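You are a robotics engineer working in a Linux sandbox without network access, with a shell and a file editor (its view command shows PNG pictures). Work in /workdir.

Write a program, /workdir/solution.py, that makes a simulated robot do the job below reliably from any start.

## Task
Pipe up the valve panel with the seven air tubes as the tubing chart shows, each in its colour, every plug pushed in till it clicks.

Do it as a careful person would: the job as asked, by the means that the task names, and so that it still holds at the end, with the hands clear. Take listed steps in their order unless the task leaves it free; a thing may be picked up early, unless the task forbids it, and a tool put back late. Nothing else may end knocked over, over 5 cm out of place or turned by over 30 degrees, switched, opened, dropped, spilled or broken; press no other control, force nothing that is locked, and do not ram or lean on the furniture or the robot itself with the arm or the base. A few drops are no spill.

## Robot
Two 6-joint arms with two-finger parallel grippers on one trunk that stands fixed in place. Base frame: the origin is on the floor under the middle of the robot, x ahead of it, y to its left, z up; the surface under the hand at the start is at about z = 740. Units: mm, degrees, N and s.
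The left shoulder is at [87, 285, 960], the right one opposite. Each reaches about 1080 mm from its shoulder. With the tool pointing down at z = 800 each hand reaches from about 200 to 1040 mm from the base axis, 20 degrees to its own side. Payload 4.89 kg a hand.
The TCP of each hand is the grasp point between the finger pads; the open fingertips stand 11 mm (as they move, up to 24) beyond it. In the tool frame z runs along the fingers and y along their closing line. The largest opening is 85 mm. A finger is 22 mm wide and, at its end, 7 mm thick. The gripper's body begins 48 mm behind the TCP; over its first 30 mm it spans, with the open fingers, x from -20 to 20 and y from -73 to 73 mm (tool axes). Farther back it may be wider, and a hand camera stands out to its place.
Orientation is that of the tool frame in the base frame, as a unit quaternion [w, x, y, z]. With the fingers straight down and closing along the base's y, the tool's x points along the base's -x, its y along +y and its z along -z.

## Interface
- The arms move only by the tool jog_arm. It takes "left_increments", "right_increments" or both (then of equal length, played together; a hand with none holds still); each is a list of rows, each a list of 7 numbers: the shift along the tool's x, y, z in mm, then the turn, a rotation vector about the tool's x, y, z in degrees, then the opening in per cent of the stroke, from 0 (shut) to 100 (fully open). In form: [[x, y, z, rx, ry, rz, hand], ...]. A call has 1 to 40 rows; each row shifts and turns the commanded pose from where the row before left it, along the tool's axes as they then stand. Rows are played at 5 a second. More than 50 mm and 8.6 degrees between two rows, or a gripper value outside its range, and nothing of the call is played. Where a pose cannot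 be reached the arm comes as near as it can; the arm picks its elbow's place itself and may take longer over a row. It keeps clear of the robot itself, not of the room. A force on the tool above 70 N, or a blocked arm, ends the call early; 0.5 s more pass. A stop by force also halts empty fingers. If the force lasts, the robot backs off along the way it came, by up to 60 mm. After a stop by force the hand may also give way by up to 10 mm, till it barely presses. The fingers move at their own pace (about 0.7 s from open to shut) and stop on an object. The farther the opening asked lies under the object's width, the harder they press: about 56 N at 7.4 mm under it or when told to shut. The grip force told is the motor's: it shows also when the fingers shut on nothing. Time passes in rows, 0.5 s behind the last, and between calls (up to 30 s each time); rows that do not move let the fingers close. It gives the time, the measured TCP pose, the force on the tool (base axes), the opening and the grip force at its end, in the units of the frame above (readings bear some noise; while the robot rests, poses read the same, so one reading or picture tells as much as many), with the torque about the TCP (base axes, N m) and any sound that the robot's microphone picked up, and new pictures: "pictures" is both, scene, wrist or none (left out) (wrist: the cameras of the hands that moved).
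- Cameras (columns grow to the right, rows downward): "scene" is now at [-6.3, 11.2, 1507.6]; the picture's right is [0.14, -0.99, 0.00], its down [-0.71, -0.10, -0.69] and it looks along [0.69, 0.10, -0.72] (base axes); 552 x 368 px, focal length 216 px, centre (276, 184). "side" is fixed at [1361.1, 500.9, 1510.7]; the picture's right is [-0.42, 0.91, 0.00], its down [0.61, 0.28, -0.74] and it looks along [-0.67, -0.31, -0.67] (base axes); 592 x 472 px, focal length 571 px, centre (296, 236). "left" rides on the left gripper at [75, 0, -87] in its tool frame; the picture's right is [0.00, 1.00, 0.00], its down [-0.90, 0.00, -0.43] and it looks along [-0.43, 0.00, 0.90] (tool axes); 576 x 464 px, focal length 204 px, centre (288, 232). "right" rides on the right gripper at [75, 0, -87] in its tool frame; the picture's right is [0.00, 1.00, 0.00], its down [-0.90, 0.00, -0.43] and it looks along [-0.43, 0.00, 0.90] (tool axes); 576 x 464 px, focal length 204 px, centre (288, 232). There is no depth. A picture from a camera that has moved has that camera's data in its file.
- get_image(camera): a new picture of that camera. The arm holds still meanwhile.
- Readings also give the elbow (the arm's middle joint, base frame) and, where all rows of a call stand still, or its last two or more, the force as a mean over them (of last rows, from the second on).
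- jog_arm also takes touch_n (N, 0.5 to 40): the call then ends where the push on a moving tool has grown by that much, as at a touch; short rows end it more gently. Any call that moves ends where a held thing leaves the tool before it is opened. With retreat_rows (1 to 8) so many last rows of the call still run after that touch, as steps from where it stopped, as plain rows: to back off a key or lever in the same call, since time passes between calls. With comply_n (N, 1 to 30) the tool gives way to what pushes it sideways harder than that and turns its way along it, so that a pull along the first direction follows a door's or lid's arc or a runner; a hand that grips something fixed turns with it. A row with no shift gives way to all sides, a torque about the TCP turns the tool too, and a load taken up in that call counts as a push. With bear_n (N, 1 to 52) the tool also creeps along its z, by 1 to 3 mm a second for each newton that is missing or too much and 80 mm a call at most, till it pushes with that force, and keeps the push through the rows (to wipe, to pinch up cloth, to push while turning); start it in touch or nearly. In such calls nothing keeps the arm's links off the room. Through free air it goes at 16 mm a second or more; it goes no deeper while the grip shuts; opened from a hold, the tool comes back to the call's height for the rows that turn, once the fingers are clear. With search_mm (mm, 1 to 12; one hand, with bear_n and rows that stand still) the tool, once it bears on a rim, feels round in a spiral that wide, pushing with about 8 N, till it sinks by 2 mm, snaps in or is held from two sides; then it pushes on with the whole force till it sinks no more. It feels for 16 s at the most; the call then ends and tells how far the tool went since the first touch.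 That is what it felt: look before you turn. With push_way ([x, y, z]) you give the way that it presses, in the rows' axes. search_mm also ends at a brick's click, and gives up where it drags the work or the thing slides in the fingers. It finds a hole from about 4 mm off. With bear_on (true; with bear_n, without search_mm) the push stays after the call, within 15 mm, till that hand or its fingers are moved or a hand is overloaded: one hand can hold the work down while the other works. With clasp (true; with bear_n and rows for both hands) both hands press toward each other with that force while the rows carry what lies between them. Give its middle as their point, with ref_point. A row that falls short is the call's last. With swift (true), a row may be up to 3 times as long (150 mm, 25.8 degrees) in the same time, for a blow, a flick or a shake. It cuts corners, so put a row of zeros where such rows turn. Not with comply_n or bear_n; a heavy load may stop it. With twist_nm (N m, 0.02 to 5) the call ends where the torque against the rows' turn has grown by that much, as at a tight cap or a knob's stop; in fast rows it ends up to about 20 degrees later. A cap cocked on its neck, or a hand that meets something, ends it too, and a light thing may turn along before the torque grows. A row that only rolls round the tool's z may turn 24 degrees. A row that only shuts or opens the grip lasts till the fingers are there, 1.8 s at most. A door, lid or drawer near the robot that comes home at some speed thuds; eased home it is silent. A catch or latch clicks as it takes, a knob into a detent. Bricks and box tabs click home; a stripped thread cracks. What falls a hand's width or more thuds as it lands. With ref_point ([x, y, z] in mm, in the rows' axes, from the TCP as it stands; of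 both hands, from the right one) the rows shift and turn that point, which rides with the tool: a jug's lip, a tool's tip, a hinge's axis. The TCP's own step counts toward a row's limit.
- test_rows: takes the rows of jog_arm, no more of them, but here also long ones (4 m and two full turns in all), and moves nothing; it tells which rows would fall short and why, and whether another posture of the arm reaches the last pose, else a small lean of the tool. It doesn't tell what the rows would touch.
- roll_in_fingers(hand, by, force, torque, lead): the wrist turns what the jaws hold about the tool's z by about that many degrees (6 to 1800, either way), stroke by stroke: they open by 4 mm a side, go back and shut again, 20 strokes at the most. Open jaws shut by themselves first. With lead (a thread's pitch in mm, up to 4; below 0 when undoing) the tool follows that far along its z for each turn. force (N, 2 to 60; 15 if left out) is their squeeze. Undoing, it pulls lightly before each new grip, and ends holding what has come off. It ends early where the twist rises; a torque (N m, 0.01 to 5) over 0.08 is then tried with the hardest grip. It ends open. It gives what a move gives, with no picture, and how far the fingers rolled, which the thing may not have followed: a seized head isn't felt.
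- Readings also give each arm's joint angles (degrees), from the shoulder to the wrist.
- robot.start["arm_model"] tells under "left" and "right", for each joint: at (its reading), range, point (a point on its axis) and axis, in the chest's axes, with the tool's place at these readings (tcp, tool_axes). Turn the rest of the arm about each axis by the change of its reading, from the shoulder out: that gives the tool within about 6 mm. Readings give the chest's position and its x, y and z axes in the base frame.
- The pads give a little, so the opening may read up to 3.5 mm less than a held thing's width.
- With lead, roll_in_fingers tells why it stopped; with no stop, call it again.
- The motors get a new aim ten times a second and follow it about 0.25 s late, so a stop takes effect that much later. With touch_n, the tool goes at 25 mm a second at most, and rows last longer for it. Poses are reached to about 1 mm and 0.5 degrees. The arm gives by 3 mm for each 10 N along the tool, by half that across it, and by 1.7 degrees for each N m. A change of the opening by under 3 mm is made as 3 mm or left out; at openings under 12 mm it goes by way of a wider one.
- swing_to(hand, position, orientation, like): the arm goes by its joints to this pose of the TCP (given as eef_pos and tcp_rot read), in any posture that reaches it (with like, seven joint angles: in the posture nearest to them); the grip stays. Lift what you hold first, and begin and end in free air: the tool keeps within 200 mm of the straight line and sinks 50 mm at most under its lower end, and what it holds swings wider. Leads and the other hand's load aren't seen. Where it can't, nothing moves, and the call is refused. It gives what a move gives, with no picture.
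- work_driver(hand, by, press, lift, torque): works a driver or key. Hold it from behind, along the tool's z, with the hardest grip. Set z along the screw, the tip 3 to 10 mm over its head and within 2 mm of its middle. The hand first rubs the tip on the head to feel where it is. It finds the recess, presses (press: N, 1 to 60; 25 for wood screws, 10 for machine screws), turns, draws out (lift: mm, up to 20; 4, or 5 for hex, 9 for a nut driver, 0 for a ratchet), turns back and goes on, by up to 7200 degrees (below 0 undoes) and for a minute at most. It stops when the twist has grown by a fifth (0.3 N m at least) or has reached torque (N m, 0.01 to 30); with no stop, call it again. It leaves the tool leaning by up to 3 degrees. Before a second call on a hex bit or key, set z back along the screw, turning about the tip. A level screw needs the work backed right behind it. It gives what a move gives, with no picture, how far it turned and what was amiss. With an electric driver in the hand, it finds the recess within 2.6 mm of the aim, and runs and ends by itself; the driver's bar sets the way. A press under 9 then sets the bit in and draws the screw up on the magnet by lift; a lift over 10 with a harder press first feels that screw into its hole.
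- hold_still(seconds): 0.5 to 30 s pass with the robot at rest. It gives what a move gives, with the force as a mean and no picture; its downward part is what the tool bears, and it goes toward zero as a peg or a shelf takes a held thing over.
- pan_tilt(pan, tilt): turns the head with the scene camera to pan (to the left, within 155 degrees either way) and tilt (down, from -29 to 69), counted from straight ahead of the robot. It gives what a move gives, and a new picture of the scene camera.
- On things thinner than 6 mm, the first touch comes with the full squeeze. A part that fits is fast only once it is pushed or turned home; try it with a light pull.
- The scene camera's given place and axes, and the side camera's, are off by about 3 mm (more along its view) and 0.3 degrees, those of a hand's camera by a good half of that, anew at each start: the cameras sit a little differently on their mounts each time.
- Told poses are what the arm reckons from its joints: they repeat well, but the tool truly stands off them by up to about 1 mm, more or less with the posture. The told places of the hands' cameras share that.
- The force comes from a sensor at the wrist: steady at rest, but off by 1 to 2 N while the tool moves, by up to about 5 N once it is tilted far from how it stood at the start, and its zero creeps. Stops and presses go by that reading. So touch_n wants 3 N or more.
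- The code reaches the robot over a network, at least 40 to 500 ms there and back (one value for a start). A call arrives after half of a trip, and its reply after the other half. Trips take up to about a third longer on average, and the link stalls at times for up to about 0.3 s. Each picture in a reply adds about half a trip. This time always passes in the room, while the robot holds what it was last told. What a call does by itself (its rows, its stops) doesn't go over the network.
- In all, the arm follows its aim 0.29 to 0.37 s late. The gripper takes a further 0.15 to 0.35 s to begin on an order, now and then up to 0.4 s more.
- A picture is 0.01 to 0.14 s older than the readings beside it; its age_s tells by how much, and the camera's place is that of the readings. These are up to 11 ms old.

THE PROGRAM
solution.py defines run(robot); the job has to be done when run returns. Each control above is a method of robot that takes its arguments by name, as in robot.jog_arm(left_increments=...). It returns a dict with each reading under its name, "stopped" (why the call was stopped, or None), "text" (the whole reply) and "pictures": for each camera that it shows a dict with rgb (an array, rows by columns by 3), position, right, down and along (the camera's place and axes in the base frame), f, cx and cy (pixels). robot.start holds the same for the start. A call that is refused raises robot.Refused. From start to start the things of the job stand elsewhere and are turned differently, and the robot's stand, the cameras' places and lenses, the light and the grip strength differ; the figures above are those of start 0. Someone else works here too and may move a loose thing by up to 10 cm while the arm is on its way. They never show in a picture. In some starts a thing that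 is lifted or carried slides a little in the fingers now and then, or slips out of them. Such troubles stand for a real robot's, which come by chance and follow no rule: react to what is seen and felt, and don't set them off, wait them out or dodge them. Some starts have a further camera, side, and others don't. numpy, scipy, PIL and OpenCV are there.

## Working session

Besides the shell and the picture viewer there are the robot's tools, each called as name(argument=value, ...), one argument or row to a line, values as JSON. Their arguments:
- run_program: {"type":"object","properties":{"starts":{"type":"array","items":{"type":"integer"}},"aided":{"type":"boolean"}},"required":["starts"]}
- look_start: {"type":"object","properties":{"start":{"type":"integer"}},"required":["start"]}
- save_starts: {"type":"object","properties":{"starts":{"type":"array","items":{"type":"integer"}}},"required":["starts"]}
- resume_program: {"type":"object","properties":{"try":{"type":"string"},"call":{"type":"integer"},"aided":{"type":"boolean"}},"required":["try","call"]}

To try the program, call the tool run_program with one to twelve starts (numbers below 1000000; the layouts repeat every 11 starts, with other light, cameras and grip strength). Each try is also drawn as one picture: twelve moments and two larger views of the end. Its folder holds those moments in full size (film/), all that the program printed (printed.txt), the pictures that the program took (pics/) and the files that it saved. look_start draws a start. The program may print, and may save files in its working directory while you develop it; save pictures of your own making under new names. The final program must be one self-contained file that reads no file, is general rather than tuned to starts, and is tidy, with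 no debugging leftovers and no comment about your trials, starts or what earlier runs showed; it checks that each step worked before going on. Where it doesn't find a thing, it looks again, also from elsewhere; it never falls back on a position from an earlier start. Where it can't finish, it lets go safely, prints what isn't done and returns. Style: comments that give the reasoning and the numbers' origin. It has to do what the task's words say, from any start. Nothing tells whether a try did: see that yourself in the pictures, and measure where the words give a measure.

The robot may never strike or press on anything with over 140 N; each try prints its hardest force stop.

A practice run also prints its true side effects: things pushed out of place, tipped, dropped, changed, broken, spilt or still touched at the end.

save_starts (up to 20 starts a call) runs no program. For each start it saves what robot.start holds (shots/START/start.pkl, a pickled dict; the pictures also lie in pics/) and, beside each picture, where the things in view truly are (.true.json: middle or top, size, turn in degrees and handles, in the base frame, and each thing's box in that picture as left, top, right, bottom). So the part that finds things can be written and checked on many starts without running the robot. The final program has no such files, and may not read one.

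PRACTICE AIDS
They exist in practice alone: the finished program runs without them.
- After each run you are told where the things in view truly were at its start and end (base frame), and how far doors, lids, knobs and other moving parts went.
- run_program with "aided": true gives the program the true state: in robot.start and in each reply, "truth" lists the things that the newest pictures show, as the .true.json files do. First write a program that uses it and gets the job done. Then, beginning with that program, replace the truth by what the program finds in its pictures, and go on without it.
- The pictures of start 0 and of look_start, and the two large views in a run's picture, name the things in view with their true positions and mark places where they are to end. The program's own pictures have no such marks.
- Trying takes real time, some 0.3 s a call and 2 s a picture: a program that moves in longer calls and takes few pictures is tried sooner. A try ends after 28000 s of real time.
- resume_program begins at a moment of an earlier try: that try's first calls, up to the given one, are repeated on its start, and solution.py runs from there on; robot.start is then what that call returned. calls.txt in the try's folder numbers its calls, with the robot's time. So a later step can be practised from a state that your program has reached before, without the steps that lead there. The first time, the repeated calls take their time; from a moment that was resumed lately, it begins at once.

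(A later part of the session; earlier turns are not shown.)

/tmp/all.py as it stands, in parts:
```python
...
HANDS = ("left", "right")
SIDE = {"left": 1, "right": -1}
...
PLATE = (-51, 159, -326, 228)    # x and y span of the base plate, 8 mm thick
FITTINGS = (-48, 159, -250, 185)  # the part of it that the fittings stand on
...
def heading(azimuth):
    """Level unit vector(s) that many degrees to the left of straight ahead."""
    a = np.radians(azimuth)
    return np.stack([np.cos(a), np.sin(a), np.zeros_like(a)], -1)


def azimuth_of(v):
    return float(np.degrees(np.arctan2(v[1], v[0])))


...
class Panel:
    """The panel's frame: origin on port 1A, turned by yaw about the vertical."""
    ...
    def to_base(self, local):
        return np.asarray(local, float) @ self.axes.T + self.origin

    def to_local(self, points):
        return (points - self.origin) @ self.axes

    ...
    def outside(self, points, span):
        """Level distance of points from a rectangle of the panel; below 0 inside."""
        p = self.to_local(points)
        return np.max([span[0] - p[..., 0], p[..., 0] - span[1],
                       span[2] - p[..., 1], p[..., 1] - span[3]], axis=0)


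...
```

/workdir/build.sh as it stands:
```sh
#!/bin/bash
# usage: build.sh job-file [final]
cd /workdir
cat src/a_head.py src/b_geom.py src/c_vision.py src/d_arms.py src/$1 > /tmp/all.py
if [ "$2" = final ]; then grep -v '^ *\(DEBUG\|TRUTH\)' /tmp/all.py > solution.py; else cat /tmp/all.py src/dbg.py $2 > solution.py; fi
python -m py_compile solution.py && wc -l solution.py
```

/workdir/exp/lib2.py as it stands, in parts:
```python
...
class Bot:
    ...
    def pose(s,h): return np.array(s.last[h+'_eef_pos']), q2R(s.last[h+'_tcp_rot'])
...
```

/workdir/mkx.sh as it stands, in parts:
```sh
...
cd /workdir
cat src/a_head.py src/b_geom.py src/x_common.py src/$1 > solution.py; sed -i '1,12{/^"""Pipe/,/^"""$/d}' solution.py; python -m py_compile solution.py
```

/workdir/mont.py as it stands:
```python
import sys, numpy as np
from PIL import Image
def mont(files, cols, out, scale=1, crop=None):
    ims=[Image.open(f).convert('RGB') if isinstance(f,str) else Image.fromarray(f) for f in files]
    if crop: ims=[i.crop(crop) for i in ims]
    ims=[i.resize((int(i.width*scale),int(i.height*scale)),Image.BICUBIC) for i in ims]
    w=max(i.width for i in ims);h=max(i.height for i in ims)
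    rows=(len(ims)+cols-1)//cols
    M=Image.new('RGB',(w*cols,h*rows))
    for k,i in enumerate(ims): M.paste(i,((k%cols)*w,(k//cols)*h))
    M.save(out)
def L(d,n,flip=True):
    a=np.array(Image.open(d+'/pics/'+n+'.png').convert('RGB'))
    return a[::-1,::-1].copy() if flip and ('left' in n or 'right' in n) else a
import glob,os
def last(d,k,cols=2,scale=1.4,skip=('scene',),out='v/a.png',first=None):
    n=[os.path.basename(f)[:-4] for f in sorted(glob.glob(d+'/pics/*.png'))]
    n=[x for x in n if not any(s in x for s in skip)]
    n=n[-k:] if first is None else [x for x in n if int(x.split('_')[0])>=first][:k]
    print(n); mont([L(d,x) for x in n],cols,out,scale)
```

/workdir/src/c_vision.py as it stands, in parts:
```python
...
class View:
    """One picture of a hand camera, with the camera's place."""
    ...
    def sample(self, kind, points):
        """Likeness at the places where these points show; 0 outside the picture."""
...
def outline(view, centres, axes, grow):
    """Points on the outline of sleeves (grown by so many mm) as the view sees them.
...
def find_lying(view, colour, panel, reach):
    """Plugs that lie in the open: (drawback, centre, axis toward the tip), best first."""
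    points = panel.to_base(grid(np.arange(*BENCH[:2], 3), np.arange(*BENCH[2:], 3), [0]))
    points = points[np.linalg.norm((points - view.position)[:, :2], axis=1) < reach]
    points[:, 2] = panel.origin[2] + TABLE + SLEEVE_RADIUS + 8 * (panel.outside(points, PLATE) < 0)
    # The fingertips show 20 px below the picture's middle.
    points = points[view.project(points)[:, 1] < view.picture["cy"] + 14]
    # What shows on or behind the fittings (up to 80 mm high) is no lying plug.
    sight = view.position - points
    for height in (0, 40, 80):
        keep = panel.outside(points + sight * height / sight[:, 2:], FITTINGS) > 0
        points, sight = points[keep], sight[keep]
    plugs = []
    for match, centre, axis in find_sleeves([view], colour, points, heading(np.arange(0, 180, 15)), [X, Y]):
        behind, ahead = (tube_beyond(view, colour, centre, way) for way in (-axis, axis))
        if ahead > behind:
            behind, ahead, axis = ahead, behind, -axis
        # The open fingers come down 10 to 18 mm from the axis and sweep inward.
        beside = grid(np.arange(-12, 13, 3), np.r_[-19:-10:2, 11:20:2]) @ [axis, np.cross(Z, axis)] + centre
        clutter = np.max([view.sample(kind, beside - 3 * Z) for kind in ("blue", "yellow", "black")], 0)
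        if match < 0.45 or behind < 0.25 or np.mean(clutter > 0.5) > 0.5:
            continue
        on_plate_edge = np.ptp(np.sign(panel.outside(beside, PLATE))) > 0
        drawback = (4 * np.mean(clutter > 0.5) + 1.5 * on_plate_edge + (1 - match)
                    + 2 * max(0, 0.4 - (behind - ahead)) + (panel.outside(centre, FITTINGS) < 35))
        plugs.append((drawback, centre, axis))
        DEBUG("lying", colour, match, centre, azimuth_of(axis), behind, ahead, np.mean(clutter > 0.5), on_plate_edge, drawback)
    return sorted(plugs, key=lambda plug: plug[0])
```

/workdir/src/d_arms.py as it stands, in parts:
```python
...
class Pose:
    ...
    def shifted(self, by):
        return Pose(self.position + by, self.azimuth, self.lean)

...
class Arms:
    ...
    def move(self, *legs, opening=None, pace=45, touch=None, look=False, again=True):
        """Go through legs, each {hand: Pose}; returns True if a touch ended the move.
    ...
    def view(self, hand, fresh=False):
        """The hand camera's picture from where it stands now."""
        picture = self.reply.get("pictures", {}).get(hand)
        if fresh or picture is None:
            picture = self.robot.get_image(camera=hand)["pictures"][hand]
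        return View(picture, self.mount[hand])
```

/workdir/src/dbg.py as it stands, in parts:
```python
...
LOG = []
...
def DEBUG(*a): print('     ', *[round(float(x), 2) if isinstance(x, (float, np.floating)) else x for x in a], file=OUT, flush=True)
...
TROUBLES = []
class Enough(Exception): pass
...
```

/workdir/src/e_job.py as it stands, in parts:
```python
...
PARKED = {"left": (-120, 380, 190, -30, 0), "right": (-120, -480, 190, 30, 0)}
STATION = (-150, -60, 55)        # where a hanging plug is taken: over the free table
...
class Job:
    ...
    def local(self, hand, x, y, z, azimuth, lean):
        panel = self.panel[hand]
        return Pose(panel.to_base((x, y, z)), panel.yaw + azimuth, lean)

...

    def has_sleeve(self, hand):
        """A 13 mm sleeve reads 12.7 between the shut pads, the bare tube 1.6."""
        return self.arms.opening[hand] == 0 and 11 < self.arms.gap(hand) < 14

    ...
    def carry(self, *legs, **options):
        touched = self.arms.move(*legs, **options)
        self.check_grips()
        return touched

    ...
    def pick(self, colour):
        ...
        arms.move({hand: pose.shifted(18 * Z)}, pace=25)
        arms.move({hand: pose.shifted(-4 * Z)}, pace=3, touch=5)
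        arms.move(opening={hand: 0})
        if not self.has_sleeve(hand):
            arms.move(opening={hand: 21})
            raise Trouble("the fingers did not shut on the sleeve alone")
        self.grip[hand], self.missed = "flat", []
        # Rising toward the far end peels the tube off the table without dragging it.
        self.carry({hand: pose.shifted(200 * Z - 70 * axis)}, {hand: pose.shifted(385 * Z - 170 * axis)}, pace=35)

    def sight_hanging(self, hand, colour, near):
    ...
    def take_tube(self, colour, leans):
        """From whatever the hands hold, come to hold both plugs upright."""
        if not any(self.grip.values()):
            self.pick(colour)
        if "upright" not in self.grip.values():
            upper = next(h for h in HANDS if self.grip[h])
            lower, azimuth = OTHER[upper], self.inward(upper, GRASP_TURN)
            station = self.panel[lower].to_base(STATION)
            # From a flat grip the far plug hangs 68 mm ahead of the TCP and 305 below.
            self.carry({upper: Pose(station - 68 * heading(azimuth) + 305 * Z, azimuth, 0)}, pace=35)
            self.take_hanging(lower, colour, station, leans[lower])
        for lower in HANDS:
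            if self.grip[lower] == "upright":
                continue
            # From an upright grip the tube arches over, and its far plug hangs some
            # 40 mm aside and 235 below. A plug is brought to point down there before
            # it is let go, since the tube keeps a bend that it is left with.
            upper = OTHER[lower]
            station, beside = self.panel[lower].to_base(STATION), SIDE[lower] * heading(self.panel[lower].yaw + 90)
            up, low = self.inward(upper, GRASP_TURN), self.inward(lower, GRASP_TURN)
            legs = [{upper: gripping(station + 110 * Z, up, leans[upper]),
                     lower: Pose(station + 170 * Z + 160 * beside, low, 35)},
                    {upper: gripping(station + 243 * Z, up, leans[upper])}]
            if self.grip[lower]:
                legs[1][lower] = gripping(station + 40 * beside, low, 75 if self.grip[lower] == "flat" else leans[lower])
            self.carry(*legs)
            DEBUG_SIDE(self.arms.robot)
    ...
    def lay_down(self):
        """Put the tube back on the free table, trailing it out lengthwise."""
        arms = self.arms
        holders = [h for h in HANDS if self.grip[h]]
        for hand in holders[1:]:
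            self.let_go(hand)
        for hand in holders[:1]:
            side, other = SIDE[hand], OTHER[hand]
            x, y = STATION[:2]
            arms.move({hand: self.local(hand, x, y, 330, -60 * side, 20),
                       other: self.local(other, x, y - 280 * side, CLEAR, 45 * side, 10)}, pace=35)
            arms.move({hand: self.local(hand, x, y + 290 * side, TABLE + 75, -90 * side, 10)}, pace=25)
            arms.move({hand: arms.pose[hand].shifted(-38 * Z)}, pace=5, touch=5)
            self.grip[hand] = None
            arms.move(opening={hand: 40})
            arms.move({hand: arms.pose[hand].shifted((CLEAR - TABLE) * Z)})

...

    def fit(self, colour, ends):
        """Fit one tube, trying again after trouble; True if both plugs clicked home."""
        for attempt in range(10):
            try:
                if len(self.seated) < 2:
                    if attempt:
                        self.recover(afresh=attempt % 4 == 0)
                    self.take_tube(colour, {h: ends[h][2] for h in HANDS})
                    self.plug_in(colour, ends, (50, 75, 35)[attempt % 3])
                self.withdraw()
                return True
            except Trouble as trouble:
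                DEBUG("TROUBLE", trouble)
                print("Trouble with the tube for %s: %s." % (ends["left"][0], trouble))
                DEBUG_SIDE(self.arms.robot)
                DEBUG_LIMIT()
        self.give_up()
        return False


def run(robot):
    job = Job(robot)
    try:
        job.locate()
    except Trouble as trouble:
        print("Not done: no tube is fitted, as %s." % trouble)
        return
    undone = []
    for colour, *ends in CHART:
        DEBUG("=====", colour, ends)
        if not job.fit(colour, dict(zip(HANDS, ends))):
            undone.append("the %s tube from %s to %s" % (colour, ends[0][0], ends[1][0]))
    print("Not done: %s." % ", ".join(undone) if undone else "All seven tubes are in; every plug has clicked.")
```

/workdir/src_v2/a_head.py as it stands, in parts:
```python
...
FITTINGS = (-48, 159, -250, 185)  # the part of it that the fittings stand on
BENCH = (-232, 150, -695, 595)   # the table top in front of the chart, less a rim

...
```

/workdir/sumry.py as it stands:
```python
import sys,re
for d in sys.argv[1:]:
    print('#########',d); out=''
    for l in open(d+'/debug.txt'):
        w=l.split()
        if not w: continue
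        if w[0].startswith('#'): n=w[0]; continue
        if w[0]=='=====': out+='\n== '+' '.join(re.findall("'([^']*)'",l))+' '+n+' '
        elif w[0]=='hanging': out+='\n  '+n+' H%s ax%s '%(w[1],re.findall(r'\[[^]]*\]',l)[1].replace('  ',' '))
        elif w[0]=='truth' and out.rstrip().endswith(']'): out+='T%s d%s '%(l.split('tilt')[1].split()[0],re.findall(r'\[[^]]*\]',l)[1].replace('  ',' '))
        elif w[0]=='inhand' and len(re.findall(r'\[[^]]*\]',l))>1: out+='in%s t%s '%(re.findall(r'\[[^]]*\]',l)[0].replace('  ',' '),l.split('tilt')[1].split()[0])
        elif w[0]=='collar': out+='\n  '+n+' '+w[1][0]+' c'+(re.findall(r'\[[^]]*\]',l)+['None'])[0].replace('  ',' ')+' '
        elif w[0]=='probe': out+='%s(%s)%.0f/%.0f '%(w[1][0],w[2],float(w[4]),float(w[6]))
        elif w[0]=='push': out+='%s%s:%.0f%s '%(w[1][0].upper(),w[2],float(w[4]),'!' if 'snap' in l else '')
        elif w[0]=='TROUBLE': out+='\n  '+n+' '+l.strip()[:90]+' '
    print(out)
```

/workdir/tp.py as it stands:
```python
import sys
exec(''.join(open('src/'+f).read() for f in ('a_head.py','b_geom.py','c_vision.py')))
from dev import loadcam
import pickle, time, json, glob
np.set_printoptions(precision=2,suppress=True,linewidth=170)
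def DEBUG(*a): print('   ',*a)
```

View /workdir/v/a.png

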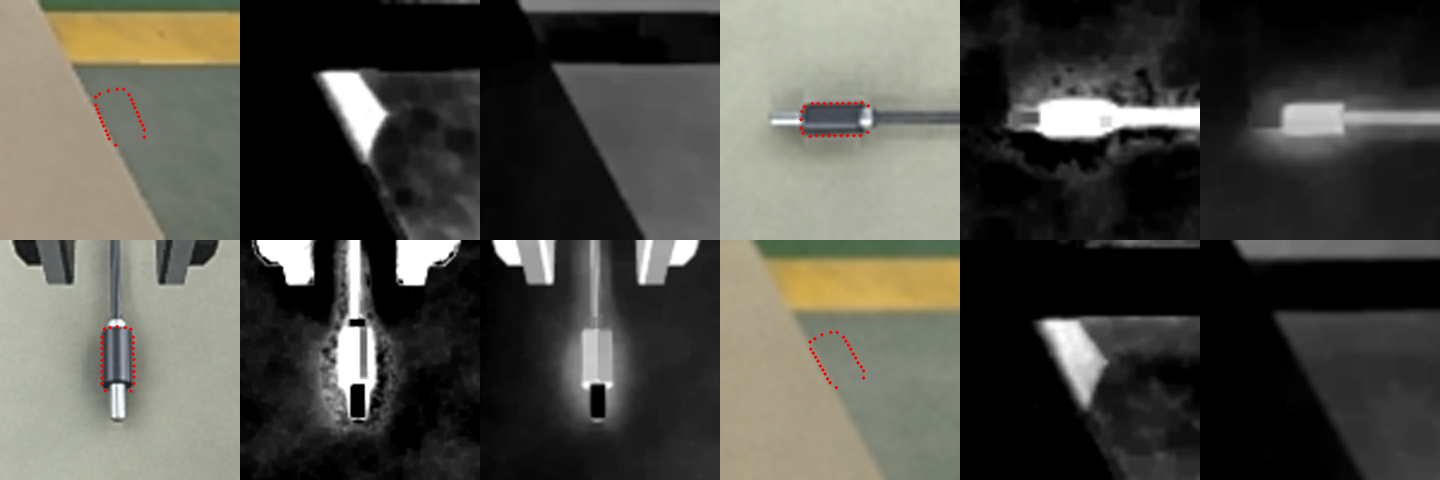

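```bash
cd /workdir; python - <<'EOF'
def sub(f,a,b):
    s=open('src/'+f).read(); assert s.count(a)==1,(f,a,s.count(a)); open('src/'+f,'w').write(s.replace(a,b))
sub('c_vision.py','''        clutter = np.max([view.sample(kind, beside - 3 * Z) for kind in ("blue", "yellow", "black")], 0)
        if match < 0.45 or behind < 0.25 or np.mean(clutter > 0.5) > 0.5:
            continue
        on_plate_edge = np.ptp(np.sign(panel.outside(beside, PLATE))) > 0
        drawback = (4 * np.mean(clutter > 0.5) + 1.5 * on_plate_edge + (1 - match)
                    + 2 * max(0, 0.4 - (behind - ahead)) + (panel.outside(centre, FITTINGS) < 35))
        plugs.append((drawback, centre, axis))
        DEBUG("lying", colour, match, centre, azimuth_of(axis), behind, ahead, np.mean(clutter > 0.5), on_plate_edge, drawback)
''','''        blue, yellow, black, dark = (view.sample(kind, beside - 3 * Z) > 0.5
                                     for kind in ("blue", "yellow", "black", "plain black"))
        clutter = np.mean(blue | yellow | black & dark)
        # A sleeve has a sharp edge on both flanks, unlike a shadow or the table's rim.
        inner, outer = (view.sample("plain " + colour, outline(view, centre[None], axis[None], grow)[0, :18])
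                        for grow in (-2, 2))
        edge = (inner - outer).reshape(2, 9).mean(1).min()
        DEBUG("lying", colour, match, centre, azimuth_of(axis), behind, ahead, clutter, "edge", edge)
        if match < 0.3 or behind < 0.25 or clutter > 0.6:
            continue
        on_plate_edge = np.ptp(np.sign(panel.outside(beside, PLATE))) > 0
        drawback = (4 * clutter + 1.5 * on_plate_edge + (1 - match)
                    + 2 * max(0, 0.4 - (behind - ahead)) + (panel.outside(centre, FITTINGS) < 35))
        plugs.append((drawback, centre, axis))
''')
EOF
cat > t28.py <<'EOF'
from t14 import *
REC=[]; tp.DEBUG=lambda *a: REC.append(a) if a[0]=='lying' else None
rows=[]
for c in pickle.load(open('v/lying.pkl','rb')):
    v=View(c['pic'],c['mount']); panel=Panel(*c['panel'])
    for col in {c['col'],'black'}:
        REC.clear(); T=[np.array(t['centre']) for t in c['T'] if t['name'].startswith(col)]
        find_lying(v,col,panel,420 if c['kind']=='choose' else 220)
        for a in REC:
            ax=heading(a[4]); e=min([np.linalg.norm((t-a[3]-7*ax)[:2]) for t in T] or [999])
            rows.append((col,c['d'][-2:],c['k'],c['h'],c['kind'],e,a[2],a[5],a[6],a[7],a[9],panel.outside(a[3],FITTINGS),np.linalg.norm(a[3]-v.position),col==c['col']))
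pickle.dump(rows,open('v/rows.pkl','wb'))
import matplotlib; matplotlib.use('Agg')
EOF
python t28.py 2>&1 | tail -1; python - <<'EOF'
import pickle,numpy as np
np.set_printoptions(precision=2,suppress=True,linewidth=170)
R=pickle.load(open('/workdir/v/rows.pkl','rb'))
for col in ('black','blue','yellow'):
    A=np.array([r[5:] for r in R if r[0]==col],float); A=A[(A[:,2]>=0.25)]
    t=A[:,0]<6; q=[0,2,10,50,90,98,100]
    print(col,t.sum(),(~t).sum())
    for n,j in (('match',1),('edge',5),('clutter',4)): print('  ',n,'true',np.percentile(A[t,j],q),'false',np.percentile(A[~t,j],q))
    if col=='black':
        for e0 in (0.05,0.08,0.1,0.12,0.15):
            print('   edge>',e0,[( m0,int(((A[:,5]>e0)&(A[:,1]>m0)&t).sum()),int(((A[:,5]>e0)&(A[:,1]>m0)&~t).sum())) for m0 in (0.3,0.35,0.45)])
print([ (r[1],r[2],round(r[5]),round(r[6],2),round(r[7],2),round(r[8],2),round(r[10],2)) for r in R if r[0]=='black' and r[5]>=6 and r[10]>0.12 and r[6]>0.35 and r[7]>0.25][:40])
EOF
```

```text
ModuleNotFoundError: No module named 'matplotlib'
black 210 910
   match true [0.09 0.26 0.42 0.88 0.96 0.98 1.  ] false [-0.09  0.03  0.2   0.4   0.59  0.71  0.95]
   edge true [-0.23 -0.16 -0.01  0.16  0.3   0.38  0.4 ] false [-0.3  -0.12 -0.04  0.01  0.13  0.25  0.37]
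   clutter true [0.  0.  0.  0.  0.2 0.5 0.5] false [0.   0.   0.   0.12 0.43 0.6  0.91]
   edge> 0.05 [(0.3, 165, 217), (0.35, 163, 178), (0.45, 159, 84)]
   edge> 0.08 [(0.3, 150, 150), (0.35, 150, 130), (0.45, 148, 69)]
   edge> 0.1 [(0.3, 138, 119), (0.35, 138, 104), (0.45, 137, 59)]
   edge> 0.12 [(0.3, 127, 94), (0.35, 127, 80), (0.45, 127, 50)]
   edge> 0.15 [(0.3, 110, 70), (0.35, 110, 62), (0.45, 110, 42)]
blue 61 21
   match true [0.73 0.84 0.92 0.96 1.   1.   1.  ] false [0.63 0.71 0.86 0.96 0.97 0.99 1.  ]
   edge true [0.48 0.65 0.72 0.94 1.07 1.13 1.16] false [0.6  0.61 0.66 0.81 1.   1.08 1.13]
   clutter true [0.  0.  0.  0.  0.  0.1 0.3] false [0. 0. 0. 0. 0. 0. 0.]
yellow 234 525
   match true [0.52 0.63 0.7  0.87 0.97 1.   1.  ] false [0.33 0.36 0.39 0.43 0.89 0.97 1.  ]
   edge true [0.22 0.26 0.35 0.53 0.74 0.82 0.94] false [-0.12 -0.03 -0.01  0.    0.54  0.78  0.88]
   clutter true [0.   0.   0.   0.   0.21 0.41 0.43] false [0.   0.   0.   0.   0.2  0.36 0.41]
[('11', 164, 113, np.float64(0.53), np.float64(0.95), np.float64(0.34), np.float64(0.19)), ('11', 208, 34, np.float64(0.5), np.float64(0.97), np.float64(0.46), np.float64(0.14)), ('11', 291, 13, np.float64(0.58), np.float64(0.45), np.float64(0.32), np.float64(0.14)), ('12', 5, 60, np.float64(0.46), np.float64(1.0), np.float64(0.87), np.float64(0.18)), ('13', 5, 29, np.float64(0.7), np.float64(1.0), np.float64(1.0), np.float64(0.26)), ('13', 5, 61, np.float64(0.58), np.float64(1.0), np.float64(0.99), np.float64(0.24)), ('13', 5, 45, np.float64(0.55), np.float64(1.0), np.float64(0.98), np.float64(0.24)), ('13', 5, 163, np.float64(0.45), np.float64(1.0), np.float64(1.0), np.float64(0.14)), ('13', 5, 152, np.float64(0.44), np.float64(1.0), np.float64(1.0), np.float64(0.15)), ('13', 5, 18, np.float64(0.42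), np.float64(1.0), np.float64(1.0), np.float64(0.3)), ('13', 96, 19, np.float64(0.49), np.float64(1.0), np.float64(0.81), np.float64(0.12)), ('13', 96, 83, np.float64(0.48), np.float64(0.71), np.float64(0.68), np.float64(0.13)), ('13', 96, 62, np.float64(0.37), np.float64(1.0), np.float64(0.81), np.float64(0.19)), ('13', 139, 27, np.float64(0.59), np.float64(1.0), np.float64(1.0), np.float64(0.28)), ('13', 139, 166, np.float64(0.51), np.float64(1.0), np.float64(1.0), np.float64(0.16)), ('13', 139, 44, np.float64(0.5), np.float64(1.0), np.float64(1.0), np.float64(0.26)), ('13', 139, 72, np.float64(0.41), np.float64(1.0), np.float64(0.96), np.float64(0.26)), ('13', 139, 16, np.float64(0.39), np.float64(1.0), np.float64(0.99), np.float64(0.27)), ('13', 284, 9, np.float64(0.48), np.float64(1.0), np.float64(0.11), np.float64(0.23)), ('13', 284, 36, np.float64(0.36), np.float64(1.0), np.float64(0.95), np.float64(0.23)), ('13', 286, 12, np.float64(0.36), np.float64(1.0), np.float64(0.87), np.float64(0.19)), ('14', 5, 154, np.float64(0.51), np.float64(0.82), np.float64(0.5), np.float64(0.25)), ('15', 5, 80, np.float64(0.4), np.float64(1.0), np.float64(0.31), np.float64(0.16)), ('15', 5, 71, np.float64(0.47), np.float64(0.95), np.float64(0.33), np.float64(0.18)), ('15', 5, 92, np.float64(0.36), np.float64(0.7), np.float64(0.69), np.float64(0.25)), ('15', 133, 79, np.float64(0.37), np.float64(0.99), np.float64(0.38), np.float64(0.14)), ('15', 133, 80, np.float64(0.52), np.float64(1.0), np.float64(0.82), np.float64(0.12)), ('15', 133, 71, np.float64(0.38), np.float64(0.97), np.float64(0.48), np.float64(0.17)), ('16', 5, 107, np.float64(0.5), np.float64(1.0), np.float64(0.68), np.float64(0.21)), ('16', 5, 130, np.float64(0.45), np.float64(0.68), np.float64(0.18), np.float64(0.2)),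 ('16', 5, 68, np.float64(0.53), np.float64(0.72), np.float64(0.45), np.float64(0.22)), ('16', 5, 119, np.float64(0.48), np.float64(0.99), np.float64(0.63), np.float64(0.13)), ('16', 139, 40, np.float64(0.53), np.float64(1.0), np.float64(1.0), np.float64(0.18)), ('16', 139, 157, np.float64(0.56), np.float64(0.95), np.float64(0.22), np.float64(0.16)), ('16', 267, 73, np.float64(0.54), np.float64(0.72), np.float64(0.43), np.float64(0.19)), ('17', 5, 32, np.float64(0.43), np.float64(0.97), np.float64(0.71), np.float64(0.2)), ('17', 141, 114, np.float64(0.48), np.float64(0.33), np.float64(0.11), np.float64(0.15)), ('17', 143, 60, np.float64(0.56), np.float64(0.67), np.float64(0.55), np.float64(0.17)), ('17', 143, 125, np.float64(0.53), np.float64(0.73), np.float64(0.68), np.float64(0.16)), ('17', 143, 90, np.float64(0.37), np.float64(1.0), np.float64(0.96), np.float64(0.14))]
```

```bash
cd /workdir; python - <<'EOF'
def sub(f,a,b):
    s=open('src/'+f).read(); assert s.count(a)==1,(f,a,s.count(a)); open('src/'+f,'w').write(s.replace(a,b))
sub('c_vision.py','''        edge = (inner - outer).reshape(2, 9).mean(1).min()
        DEBUG("lying", colour, match, centre, azimuth_of(axis), behind, ahead, clutter, "edge", edge)
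        if match < 0.3 or behind < 0.25 or clutter > 0.6:
            continue
        on_plate_edge = np.ptp(np.sign(panel.outside(beside, PLATE))) > 0
        drawback = (4 * clutter + 1.5 * on_plate_edge + (1 - match)
                    + 2 * max(0, 0.4 - (behind - ahead)) + (panel.outside(centre, FITTINGS) < 35))
        plugs.append((drawback, centre, axis))
''','''        doubt = 1.3 - match - min((inner - outer).reshape(2, 9).mean(1).min(), 0.3)
        if doubt > 0.72 or behind < 0.25 or clutter > 0.6:
            continue
        on_plate_edge = np.ptp(np.sign(panel.outside(beside, PLATE))) > 0
        drawback = (4 * clutter + 1.5 * on_plate_edge + 1.5 * doubt
                    + 3 * max(0, 0.4 - (behind - ahead)) + (panel.outside(centre, FITTINGS) < 35))
        plugs.append((drawback, centre, axis))
        DEBUG("lying", colour, match, centre, azimuth_of(axis), behind, ahead, clutter, "doubt", doubt, "drawback", drawback)
''')
sub('a_head.py','BENCH = (-232, 150, -695, 595)','BENCH = (-232, 150, -680, 580)')
EOF
cat > t28.py <<'EOF'
from t14 import *
import collections
R=collections.defaultdict(str)
for c in pickle.load(open('v/lying.pkl','rb')):
    v=View(c['pic'],c['mount']); panel=Panel(*c['panel']); col=c['col']
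    T=[np.array(t['centre']) for t in c['T'] if t['name'].startswith(col)]
    P=find_lying(v,col,panel,420 if c['kind']=='choose' else 220)
    if col!='black':
        if c['kind']=='pick' and not P: print('none',c['d'],c['k'])
        continue
    R[c['d'][-2:]]+=' | %s%s '%(c['kind'][0],c['h'][0])+' '.join('%.1f%s'%(dr,'' if min([np.linalg.norm((t-ce-7*ax)[:2]) for t in T] or [99])<5 else 'F') for dr,ce,ax in P[:4])
for k,v in R.items(): print(k,v[:200])
EOF
python t28.py
```

```text
11  | cl  | cr 4.4F | cl 0.3 | cr  | pl 0.2
12  | cl 0.4 | cr 4.7 | pl 0.5
13  | cl 0.5 0.9F 3.6F 4.7F | cr 5.1F 5.2F 5.2F 5.4F | pl 0.8
14  | cl 0.4 0.7 | cr 0.7 5.2F | pl 0.3
15  | cl 0.4 0.4 4.1F 5.5F | cr 4.7F 4.8F 4.8F 4.8F | pl 0.4
16  | cl 0.0 0.3 | cr 0.5 4.6F | pl 0.3
17  | cl 0.5 | cr 4.3F | pl 0.2
18  | cl 0.1 3.7 4.7F | cr 3.9 5.5F | pl 0.1
19  | cl 0.5 2.0 5.5F | cr 1.5 4.2F | pl 0.4
20  | cl 0.3 | cr 4.9F 5.0F 5.4F | pl 0.1
21  | cl 0.2 0.8 4.6F 4.9F | cr 1.2 | pl 0.2
t0  | cl 0.0 | cr 3.9 | pl 0.1
t1  | cl 4.3F 4.4F | cr 4.4 4.5F 5.0F 5.1F | pl 0.1 | pl 0.2
t3  | cl 0.1 0.4 4.3F | cr 1.0 | pl 0.2
t5  | cl 0.4 0.4 | cr 1.5 5.2F 5.3F | pl 0.3 | cl 0.2 0.4 4.7F 4.8F | cr 1.1 | pl 0.6 | cl 0.2 0.4 | cr 1.1 | cl 0.3 0.3 | cr 1.0 | cl 0.3 | cr 1.2 | pl 0.6 | cl 0.2 0.4 4.7F 4.8F | cr 1.2 | cl 0.3 0.3 |
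t6  | cl 0.3 3.5F | cr 3.4 3.5F 3.9F 4.3F | pl 0.1
```

```bash
cd /workdir; python - <<'EOF'
def sub(f,a,b):
    s=open('src/'+f).read(); assert s.count(a)==1,(f,a,s.count(a)); open('src/'+f,'w').write(s.replace(a,b))
sub('e_job.py','''    def has_sleeve(self, hand):''','''    def station(self, hand):
        """Where a hanging plug is taken; near the robot's middle, as the upper arm is almost stretched."""
        x, y, z = self.panel[hand].to_base(STATION)
        return np.array([x, np.clip(y, -40, 40), z])

    def has_sleeve(self, hand):''')
sub('e_job.py','''        self.carry({hand: pose.shifted(200 * Z - 70 * axis)}, {hand: pose.shifted(385 * Z - 170 * axis)}, pace=35)
''','''        # That high, an arm does not reach far across the robot's middle.
        top = pose.shifted(385 * Z - 170 * axis)
        top.position[1] = SIDE[hand] * max(SIDE[hand] * top.position[1], -40)
        self.carry({hand: pose.shifted(200 * Z - 70 * axis)}, {hand: top}, pace=35)
''')
sub('e_job.py','''            station = self.panel[lower].to_base(STATION)
''','''            station = self.station(lower)
''')
sub('e_job.py','''station, beside = self.panel[lower].to_base(STATION), SIDE''','''station, beside = self.station(lower), SIDE''')
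sub('e_job.py','''            x, y = STATION[:2]
''','''            x, y, _ = self.panel[hand].to_local(self.station(hand) + 15 * X)
''')
sub('e_job.py','''    print("Not done: %s." % ", ".join(undone) if undone''','''    job.stand_back()
    print("Not done: %s." % ", ".join(undone) if undone''')
sub('e_job.py','''    def fit(self, colour, ends):''','''    def stand_back(self):
        """Take the empty hands well away from the tubes."""
        try:
            self.arms.move({h: self.arms.pose[h].shifted(40 * Z) for h in HANDS},
                           {h: self.local(h, *PARKED[h]).shifted(40 * Z) for h in HANDS})
        except Trouble as trouble:
            print("While standing back: %s." % trouble)

    def fit(self, colour, ends):''')
EOF
cat > src/fault.py <<'EOF'

_Spy = Spy
class Spy(_Spy):
    def __init__(s, r):
        super().__init__(r); s.rng = np.random.default_rng(int(r.start['pictures']['left']['rgb'][::7, ::7].sum())); s.last = r.start; s.shut = {h: False for h in HANDS}; s.calm = 0
    def jog_arm(s, **kw):
        f = sys._getframe(1); names = []
        while f: names.append(f.f_code.co_name); f = f.f_back
        holders = [h for h in HANDS if s.shut[h] and 11 < s.last[h + '_finger_gap'] < 14]
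        for h in HANDS:
            if h + '_increments' in kw:
                s.shut[h] = kw[h + '_increments'][-1][6] == 0
                if not s.shut[h] and h in holders: holders.remove(h)
        s.calm -= 1
        if holders and s.calm < 0 and 'bear_n' not in kw and not {'push', 'recover'} & set(names):
            h = holders[s.rng.integers(len(holders))]; rows = kw.get(h + '_increments')
            if s.rng.random() < (0.0045 * min(len(rows), 25) if rows else 0.015):
                s.calm = 25
                if rows and len(rows) > 7:
                    i = s.rng.integers(len(rows) - 6)
                    kw[h + '_increments'] = [r[:6] + [28 if i <= j < i + 5 else 0] for j, r in enumerate(rows)]
                else:
                    i = -1; LOG.append(s._r.jog_arm(**{h + '_increments': [[0] * 6 + [g] for g in (28, 28, 28, 28, 0, 0, 0, 0)]}))
                DEBUG('FAULT', h, 'of', len(holders), 'row', i, len(rows or []), [n for n in names if n in ('pick', 'take_tube', 'sight_hanging', 'take_hanging', 'let_go', 'plug_in', 'holes')][0])
        s.last = s._r.jog_arm(**kw); LOG.append(s.last); return s.last
def DEBUG_LIMIT():
    TROUBLES.append(1)
    if len(TROUBLES) >= 22: raise Enough()
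_print = print
def print(*a, **k):
    if k or not str(a[0]).startswith('Trouble'): _print(*a, **k)
EOF
sed -i "s/elif w\[0\]=='TROUBLE'/elif w[0] in ('TROUBLE','FAULT')/" sumry.py; ./build.sh e_job.py src/fault.py
```

```text
1083 solution.py
```

run_program(
  starts=[22,23,24,25,26,27,28,29],
  aided=true,
)

```text
start 22: the program ran to its end; ended at 1327 s after 510 calls; force stops 0; side effects: air line blue f a on the floor; air line blue f b on the floor; picture: runs/025_start22/film.png
truly, at the start (base frame, mm): black air tube middle [722.0, 300.0, 743.0]; black tube plug middle [713.0, 467.0, 746.0], turned 160.0 degrees; black tube plug middle [724.0, 133.0, 746.0], turned -57.0 degrees; blue air tube middle [711.0, 389.0, 746.0]; blue tube plug middle [785.0, 539.0, 746.0], turned 154.0 degrees; blue tube plug middle [654.0, 233.0, 746.0], turned -16.0 degrees; yellow air tube middle [703.0, -27.0, 743.0]; yellow tube plug middle [676.0, 138.0, 747.0], turned -175.0 degrees; yellow tube plug middle [731.0, -192.0, 746.0], turned 10.0 degrees; blue air tube middle [681.0, 399.0, 744.0]; blue tube plug middle [647.0, 563.0, 746.0], turned 3.0 degrees; blue tube plug middle [726.0, 239.0, 750.0], turned -57.0 degrees; yellow air tube middle [692.0, -207.0, 743.0]; yellow tube plug middle [720.0, -42.0, 746.0], turned -101.0 degrees; yellow tube plug middle [665.0, -372.0, 746.0], turned -162.0 degrees; blue air tube middle [707.0, 235.0, 747.0]
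truly, at the end (base frame, mm): black air tube middle [719.0, 300.0, 743.0]; black tube plug middle [713.0, 467.0, 747.0], turned -177.0 degrees; black tube plug middle [724.0, 133.0, 747.0], turned 1.0 degrees; blue air tube middle [863.0, 35.0, 863.0]; blue tube plug middle [788.0, 10.0, 802.0], turned 21.0 degrees; blue tube plug middle [858.0, 97.0, 800.0], turned 139.0 degrees; yellow air tube middle [697.0, -28.0, 743.0]; yellow tube plug middle [675.0, 138.0, 747.0], turned 9.0 degrees; yellow tube plug middle [728.0, -191.0, 747.0], turned -165.0 degrees; blue air tube middle [862.0, 20.0, 861.0]; blue tube plug middle [788.0, 79.0, 802.0], turned -30.0 degrees; blue tube plug middle [858.0, -48.0, 800.0], turned -125.0 degrees; yellow air tube middle [726.0, -170.0, 754.0]; yellow tube plug middle [685.0, -113.0, 747.0], turned -41.0 degrees; yellow tube plug middle [652.0, -257.0, 747.0], turned -91.0 degrees; blue air tube middle [366.0, -70.0, 5.0]
enough

start 23: the program ran to its end; ended at 1132 s after 437 calls; force stops 0; side effects: none; picture: runs/025_start23/film.png
truly, at the start (base frame, mm): black air tube middle [673.0, 137.0, 743.0]; black tube plug middle [673.0, 304.0, 746.0], turned -93.0 degrees; black tube plug middle [673.0, -30.0, 746.0], turned -24.0 degrees; blue air tube middle [640.0, 191.0, 743.0]; blue tube plug middle [648.0, 358.0, 746.0], turned -156.0 degrees; blue tube plug middle [632.0, 24.0, 746.0], turned -16.0 degrees; yellow air tube middle [674.0, -300.0, 743.0]; yellow tube plug middle [631.0, -139.0, 746.0], turned 5.0 degrees; yellow tube plug middle [723.0, -460.0, 746.0], turned -155.0 degrees; blue air tube middle [587.0, 164.0, 743.0]; blue tube plug middle [590.0, 331.0, 746.0], turned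 -154.0 degrees; blue tube plug middle [584.0, -3.0, 746.0], turned -15.0 degrees; yellow air tube middle [595.0, -214.0, 743.0]; yellow tube plug middle [626.0, -50.0, 746.0], turned -24.0 degrees; yellow tube plug middle [564.0, -378.0, 746.0], turned -179.0 degrees; blue air tube middle [553.0, 196.0, 743.0]
truly, at the end (base frame, mm): black air tube middle [792.0, 74.0, 860.0]; black tube plug middle [738.0, 32.0, 794.0], turned 44.0 degrees; black tube plug middle [762.0, 109.0, 798.0], turned 135.0 degrees; blue air tube middle [806.0, 30.0, 873.0]; blue tube plug middle [808.0, 92.0, 800.0], turned -84.0 degrees; blue tube plug middle [738.0, -3.0, 802.0], turned -122.0 degrees; yellow air tube middle [789.0, -168.0, 883.0]; yellow tube plug middle [808.0, -232.0, 800.0], turned 72.0 degrees; yellow tube plug middle [738.0, -105.0, 802.0], turned 118.0 degrees; blue air tube middle [798.0, -103.0, 883.0]; blue tube plug middle [808.0, -53.0, 800.0], turned -83.0 degrees; blue tube plug middle [738.0, -139.0, 802.0], turned -113.0 degrees; yellow air tube middle [811.0, -155.0, 860.0]; yellow tube plug middle [808.0, -87.0, 800.0], turned -123.0 degrees; yellow tube plug middle [738.0, -173.0, 802.0], turned -126.0 degrees; blue air tube middle [781.0, -132.0, 886.0]
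All seven tubes are in; every plug has clicked.

start 24: the program ran to its end; ended at 1239 s after 394 calls; force stops 0; side effects: none; picture: runs/025_start24/film.png
truly, at the start (base frame, mm): black air tube middle [670.0, 137.0, 743.0]; black tube plug middle [668.0, 304.0, 746.0], turned -150.0 degrees; black tube plug middle [671.0, -30.0, 746.0], turned -149.0 degrees; blue air tube middle [617.0, 90.0, 743.0]; blue tube plug middle [612.0, 257.0, 746.0], turned -151.0 degrees; blue tube plug middle [624.0, -77.0, 746.0], turned -12.0 degrees; yellow air tube middle [675.0, -347.0, 743.0]; yellow tube plug middle [666.0, -181.0, 746.0], turned -5.0 degrees; yellow tube plug middle [683.0, -514.0, 746.0], turned -151.0 degrees; blue air tube middle [659.0, 200.0, 743.0]; blue tube plug middle [657.0, 367.0, 746.0], turned -165.0 degrees; blue tube plug middle [656.0, 33.0, 746.0], turned -7.0 degrees; yellow air tube middle [628.0, -245.0, 743.0]; yellow tube plug middle [584.0, -84.0, 746.0], turned 4.0 degrees; yellow tube plug middle [666.0, -407.0, 746.0], turned -127.0 degrees; blue air tube middle [559.0, 168.0, 743.0]
truly, at the end (base frame, mm): black air tube middle [774.0, 13.0, 881.0]; black tube plug middle [762.0, 59.0, 798.0], turned -109.0 degrees; black tube plug middle [738.0, -18.0, 794.0], turned -115.0 degrees; blue air tube middle [801.0, -154.0, 880.0]; yellow air tube middle [794.0, -64.0, 877.0]; yellow tube plug middle [808.0, 8.0, 800.0], turned -125.0 degrees; blue air tube middle [800.0, -15.0, 880.0]; blue tube plug middle [808.0, 42.0, 800.0], turned -84.0 degrees; blue tube plug middle [738.0, -53.0, 802.0], turned -120.0 degrees; yellow air tube middle [792.0, -200.0, 878.0]; blue air tube middle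 [789.0, -171.0, 882.0]; blue tube plug middle [808.0, -248.0, 800.0], turned -64.0 degrees; yellow air tube middle [812.0, -209.0, 835.0]
All seven tubes are in; every plug has clicked.

start 25: the program ran to its end; ended at 945 s after 372 calls; force stops 0; side effects: air line blue f a on the floor; air line blue f b on the floor; picture: runs/025_start25/film.png
truly, at the start (base frame, mm): black air tube middle [719.0, 320.0, 743.0]; black tube plug middle [740.0, 485.0, 746.0], turned -100.0 degrees; black tube plug middle [699.0, 154.0, 746.0], turned -31.0 degrees; blue air tube middle [678.0, 369.0, 743.0]; blue tube plug middle [689.0, 536.0, 746.0], turned -157.0 degrees; blue tube plug middle [667.0, 202.0, 746.0], turned -18.0 degrees; yellow air tube middle [706.0, -190.0, 743.0]; yellow tube plug middle [678.0, -25.0, 746.0], turned -3.0 degrees; yellow tube plug middle [734.0, -354.0, 746.0], turned -159.0 degrees; blue air tube middle [618.0, 262.0, 743.0]; blue tube plug middle [622.0, 429.0, 746.0], turned 171.0 degrees; blue tube plug middle [607.0, 96.0, 746.0], turned 166.0 degrees; yellow air tube middle [649.0, -21.0, 743.0]; yellow tube plug middle [661.0, 145.0, 746.0], turned -116.0 degrees; yellow tube plug middle [635.0, -188.0, 746.0], turned -172.0 degrees; blue air tube middle [601.0, 321.0, 743.0]
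truly, at the end (base frame, mm): black air tube middle [825.0, 212.0, 880.0]; black tube plug middle [788.0, 182.0, 794.0], turned 65.0 degrees; black tube plug middle [812.0, 259.0, 798.0], turned 70.0 degrees; blue air tube middle [849.0, 46.0, 882.0]; blue tube plug middle [858.0, 97.0, 800.0], turned -83.0 degrees; blue tube plug middle [788.0, 10.0, 802.0], turned -117.0 degrees; yellow air tube middle [836.0, -20.0, 884.0]; yellow tube plug middle [788.0, 45.0, 802.0], turned -65.0 degrees; yellow tube plug middle [858.0, -82.0, 800.0], turned -101.0 degrees; blue air tube middle [827.0, 16.0, 886.0]; blue tube plug middle [788.0, 79.0, 802.0], turned -38.0 degrees; blue tube plug middle [858.0, -48.0, 800.0], turned -56.0 degrees; yellow air tube middle [858.0, 1.0, 872.0]; yellow tube plug middle [858.0, 63.0, 800.0], turned -120.0 degrees; yellow tube plug middle [788.0, -23.0, 802.0], turned -146.0 degrees; blue tube plug middle [586.0, -2.0, 7.0], turned -68.0 degrees
Not done: the blue tube from RED OPEN to 1A.

start 26: the program ran to its end; ended at 952 s after 365 calls; force stops 0; side effects: none; picture: runs/025_start26/film.png
truly, at the start (base frame, mm): black air tube middle [629.0, 117.0, 743.0]; black tube plug middle [638.0, 283.0, 746.0], turned -96.0 degrees; black tube plug middle [620.0, -50.0, 746.0], turned -27.0 degrees; blue air tube middle [676.0, 168.0, 743.0]; blue tube plug middle [687.0, 335.0, 746.0], turned -157.0 degrees; blue tube plug middle [665.0, 2.0, 746.0], turned -17.0 degrees; yellow air tube middle [661.0, -279.0, 743.0]; yellow tube plug middle [672.0, -113.0, 746.0], turned -7.0 degrees; yellow tube plug middle [655.0, -446.0, 746.0], turned -179.0 degrees; blue air tube middle [590.0, 189.0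, 743.0]; blue tube plug middle [583.0, 356.0, 746.0], turned -151.0 degrees; blue tube plug middle [597.0, 22.0, 746.0], turned -11.0 degrees; yellow air tube middle [646.0, -219.0, 743.0]; yellow tube plug middle [649.0, -52.0, 746.0], turned -8.0 degrees; yellow tube plug middle [626.0, -384.0, 746.0], turned -82.0 degrees; blue air tube middle [545.0, 132.0, 743.0]
truly, at the end (base frame, mm): black air tube middle [778.0, 62.0, 879.0]; black tube plug middle [738.0, 32.0, 794.0], turned 64.0 degrees; black tube plug middle [762.0, 109.0, 798.0], turned 71.0 degrees; blue air tube middle [810.0, 28.0, 870.0]; blue tube plug middle [808.0, 92.0, 800.0], turned -14.0 degrees; blue tube plug middle [738.0, -3.0, 802.0], turned 156.0 degrees; yellow air tube middle [797.0, -15.0, 875.0]; yellow tube plug middle [808.0, 58.0, 800.0], turned -119.0 degrees; yellow tube plug middle [738.0, -37.0, 802.0], turned -161.0 degrees; blue air tube middle [784.0, -131.0, 885.0]; blue tube plug middle [738.0, -71.0, 802.0], turned -32.0 degrees; blue tube plug middle [808.0, -198.0, 800.0], turned -64.0 degrees; yellow air tube middle [792.0, -166.0, 882.0]; yellow tube plug middle [738.0, -105.0, 802.0], turned -60.0 degrees; yellow tube plug middle [808.0, -232.0, 800.0], turned -101.0 degrees; blue air tube middle [798.0, -105.0, 882.0]
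All seven tubes are in; every plug has clicked.

start 27: the program ran to its end; ended at 1125 s after 378 calls; force stops 1, the hardest at 74 N; side effects: air line black a a on the floor; air line black a b on the floor; picture: runs/025_start27/film.png
truly, at the start (base frame, mm): black air tube middle [753.0, 18.0, 745.0]; black tube plug middle [757.0, 184.0, 746.0], turned 2.0 degrees; black tube plug middle [738.0, -149.0, 746.0], turned 177.0 degrees; blue air tube middle [766.0, 156.0, 744.0]; blue tube plug middle [759.0, 323.0, 746.0], turned 0.0 degrees; blue tube plug middle [765.0, -10.0, 746.0], turned 177.0 degrees; yellow air tube middle [693.0, -336.0, 745.0]; yellow tube plug middle [723.0, -177.0, 746.0], turned -26.0 degrees; yellow tube plug middle [735.0, -491.0, 746.0], turned -145.0 degrees; blue air tube middle [748.0, 80.0, 743.0]; blue tube plug middle [793.0, 241.0, 746.0], turned -43.0 degrees; blue tube plug middle [705.0, -81.0, 746.0], turned -47.0 degrees; yellow air tube middle [761.0, -375.0, 744.0]; yellow tube plug middle [734.0, -211.0, 746.0], turned -160.0 degrees; yellow tube plug middle [785.0, -540.0, 746.0], turned 6.0 degrees; blue air tube middle [690.0, 185.0, 743.0]
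truly, at the end (base frame, mm): black air tube middle [487.0, -229.0, 4.0]; black tube plug middle [592.0, -102.0, 7.0], turned -54.0 degrees; blue air tube middle [889.0, -173.0, 883.0]; blue tube plug middle [838.0, -121.0, 802.0], turned -33.0 degrees; blue tube plug middle [908.0, -248.0, 800.0], turned -60.0 degrees; yellow air tube middle [916.0, -203.0, 849.0]; yellow tube plug middle [908.0, -137.0, 800.0], turned -58.0 degrees; yellow tube plug middle [838.0, -223.0, 802.0], turned 157.0 degrees; blue air tube middle [901.0, -156.0, 880.0]; blue tube plug middle [908.0, -103.0, 800.0], turned -83.0 degrees; blue tube plug middle [838.0, -190.0, 802.0], turned -117.0 degrees; yellow air tube middle [898.0, -211.0, 879.0]; yellow tube plug middle [908.0, -282.0, 800.0], turned 53.0 degrees; yellow tube plug middle [838.0, -155.0, 802.0], turned 148.0 degrees; blue air tube middle [900.0, -14.0, 880.0]; blue tube plug middle [908.0, 42.0, 800.0], turned -84.0 degrees
Not done: the black tube from AIR OUT to AIR IN.

start 28: the program ran to its end; ended at 1079 s after 363 calls; force stops 0; side effects: none; picture: runs/025_start28/film.png
truly, at the start (base frame, mm): black air tube middle [776.0, 264.0, 743.0]; black tube plug middle [780.0, 431.0, 746.0], turned -94.0 degrees; black tube plug middle [773.0, 97.0, 746.0], turned -25.0 degrees; blue air tube middle [733.0, 297.0, 743.0]; blue tube plug middle [738.0, 464.0, 746.0], turned -155.0 degrees; blue tube plug middle [728.0, 130.0, 746.0], turned -15.0 degrees; yellow air tube middle [755.0, -222.0, 743.0]; yellow tube plug middle [728.0, -57.0, 746.0], turned 6.0 degrees; yellow tube plug middle [781.0, -387.0, 746.0], turned -174.0 degrees; blue air tube middle [688.0, 327.0,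 743.0]; blue tube plug middle [698.0, 494.0, 746.0], turned -157.0 degrees; blue tube plug middle [678.0, 161.0, 746.0], turned -17.0 degrees; yellow air tube middle [761.0, -162.0, 744.0]; yellow tube plug middle [759.0, 5.0, 746.0], turned 1.0 degrees; yellow tube plug middle [733.0, -324.0, 746.0], turned 162.0 degrees; blue air tube middle [644.0, 261.0, 743.0]
truly, at the end (base frame, mm): black air tube middle [876.0, 146.0, 872.0]; black tube plug middle [862.0, 208.0, 798.0], turned -81.0 degrees; black tube plug middle [838.0, 132.0, 794.0], turned 166.0 degrees; blue air tube middle [900.0, -5.0, 881.0]; blue tube plug middle [908.0, 47.0, 800.0], turned -83.0 degrees; blue tube plug middle [838.0, -40.0, 802.0], turned -118.0 degrees; yellow air tube middle [894.0, 87.0, 877.0]; yellow tube plug middle [838.0, 63.0, 802.0], turned 82.0 degrees; yellow tube plug middle [908.0, 158.0, 800.0], turned 13.0 degrees; blue air tube middle [888.0, -25.0, 883.0]; blue tube plug middle [908.0, -98.0, 800.0], turned 120.0 degrees; blue tube plug middle [838.0, 29.0, 802.0], turned 149.0 degrees; yellow air tube middle [915.0, -55.0, 849.0]; yellow tube plug middle [908.0, 13.0, 800.0], turned -81.0 degrees; yellow tube plug middle [838.0, -73.0, 802.0], turned 171.0 degrees; blue air tube middle [883.0, 140.0, 887.0]
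All seven tubes are in; every plug has clicked.

start 29: the program ran to its end; ended at 1473 s after 561 calls; force stops 0; side effects: none; picture: runs/025_start29/film.png
truly, at the start (base frame, mm): black air tube middle [703.0, 164.0, 744.0]; black tube plug middle [664.0, 325.0, 747.0], turned -68.0 degrees; black tube plug middle [721.0, -2.0, 746.0], turned 2.0 degrees; blue air tube middle [685.0, 245.0, 743.0]; blue tube plug middle [699.0, 411.0, 746.0], turned -8.0 degrees; blue tube plug middle [674.0, 78.0, 746.0], turned -27.0 degrees; yellow air tube middle [675.0, -238.0, 743.0]; yellow tube plug middle [685.0, -72.0, 746.0], turned -22.0 degrees; yellow tube plug middle [664.0, -405.0, 746.0], turned -167.0 degrees; blue air tube middle [637.0, 234.0, 743.0]; blue tube plug middle [637.0, 401.0, 746.0], turned -153.0 degrees; blue tube plug middle [638.0, 67.0, 746.0], turned -14.0 degrees; yellow air tube middle [633.0, -224.0, 743.0]; yellow tube plug middle [634.0, -57.0, 746.0], turned -19.0 degrees; yellow tube plug middle [632.0, -391.0, 746.0], turned -164.0 degrees; blue air tube middle [594.0, 210.0, 743.0]
truly, at the end (base frame, mm): black air tube middle [824.0, 112.0, 881.0]; black tube plug middle [812.0, 159.0, 798.0], turned -108.0 degrees; black tube plug middle [788.0, 81.0, 794.0], turned -116.0 degrees; blue air tube middle [846.0, 72.0, 811.0]; blue tube plug middle [858.0, 141.0, 800.0], turned -144.0 degrees; blue tube plug middle [788.0, 47.0, 802.0], turned -95.0 degrees; yellow air tube middle [863.0, -102.0, 860.0]; yellow tube plug middle [858.0, -37.0, 800.0], turned -121.0 degrees; yellow tube plug middle [788.0, -123.0, 802.0], turned -149.0 degrees; blue air tube middle [852.0, -45.0, 879.0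]; blue tube plug middle [788.0, -89.0, 802.0], turned -118.0 degrees; yellow air tube middle [852.0, -106.0, 872.0]; yellow tube plug middle [788.0, -55.0, 802.0], turned -45.0 degrees; yellow tube plug middle [858.0, -182.0, 800.0], turned -126.0 degrees; blue air tube middle [845.0, -77.0, 880.0]; blue tube plug middle [858.0, -148.0, 800.0], turned -147.0 degrees
All seven tubes are in; every plug has clicked.
```

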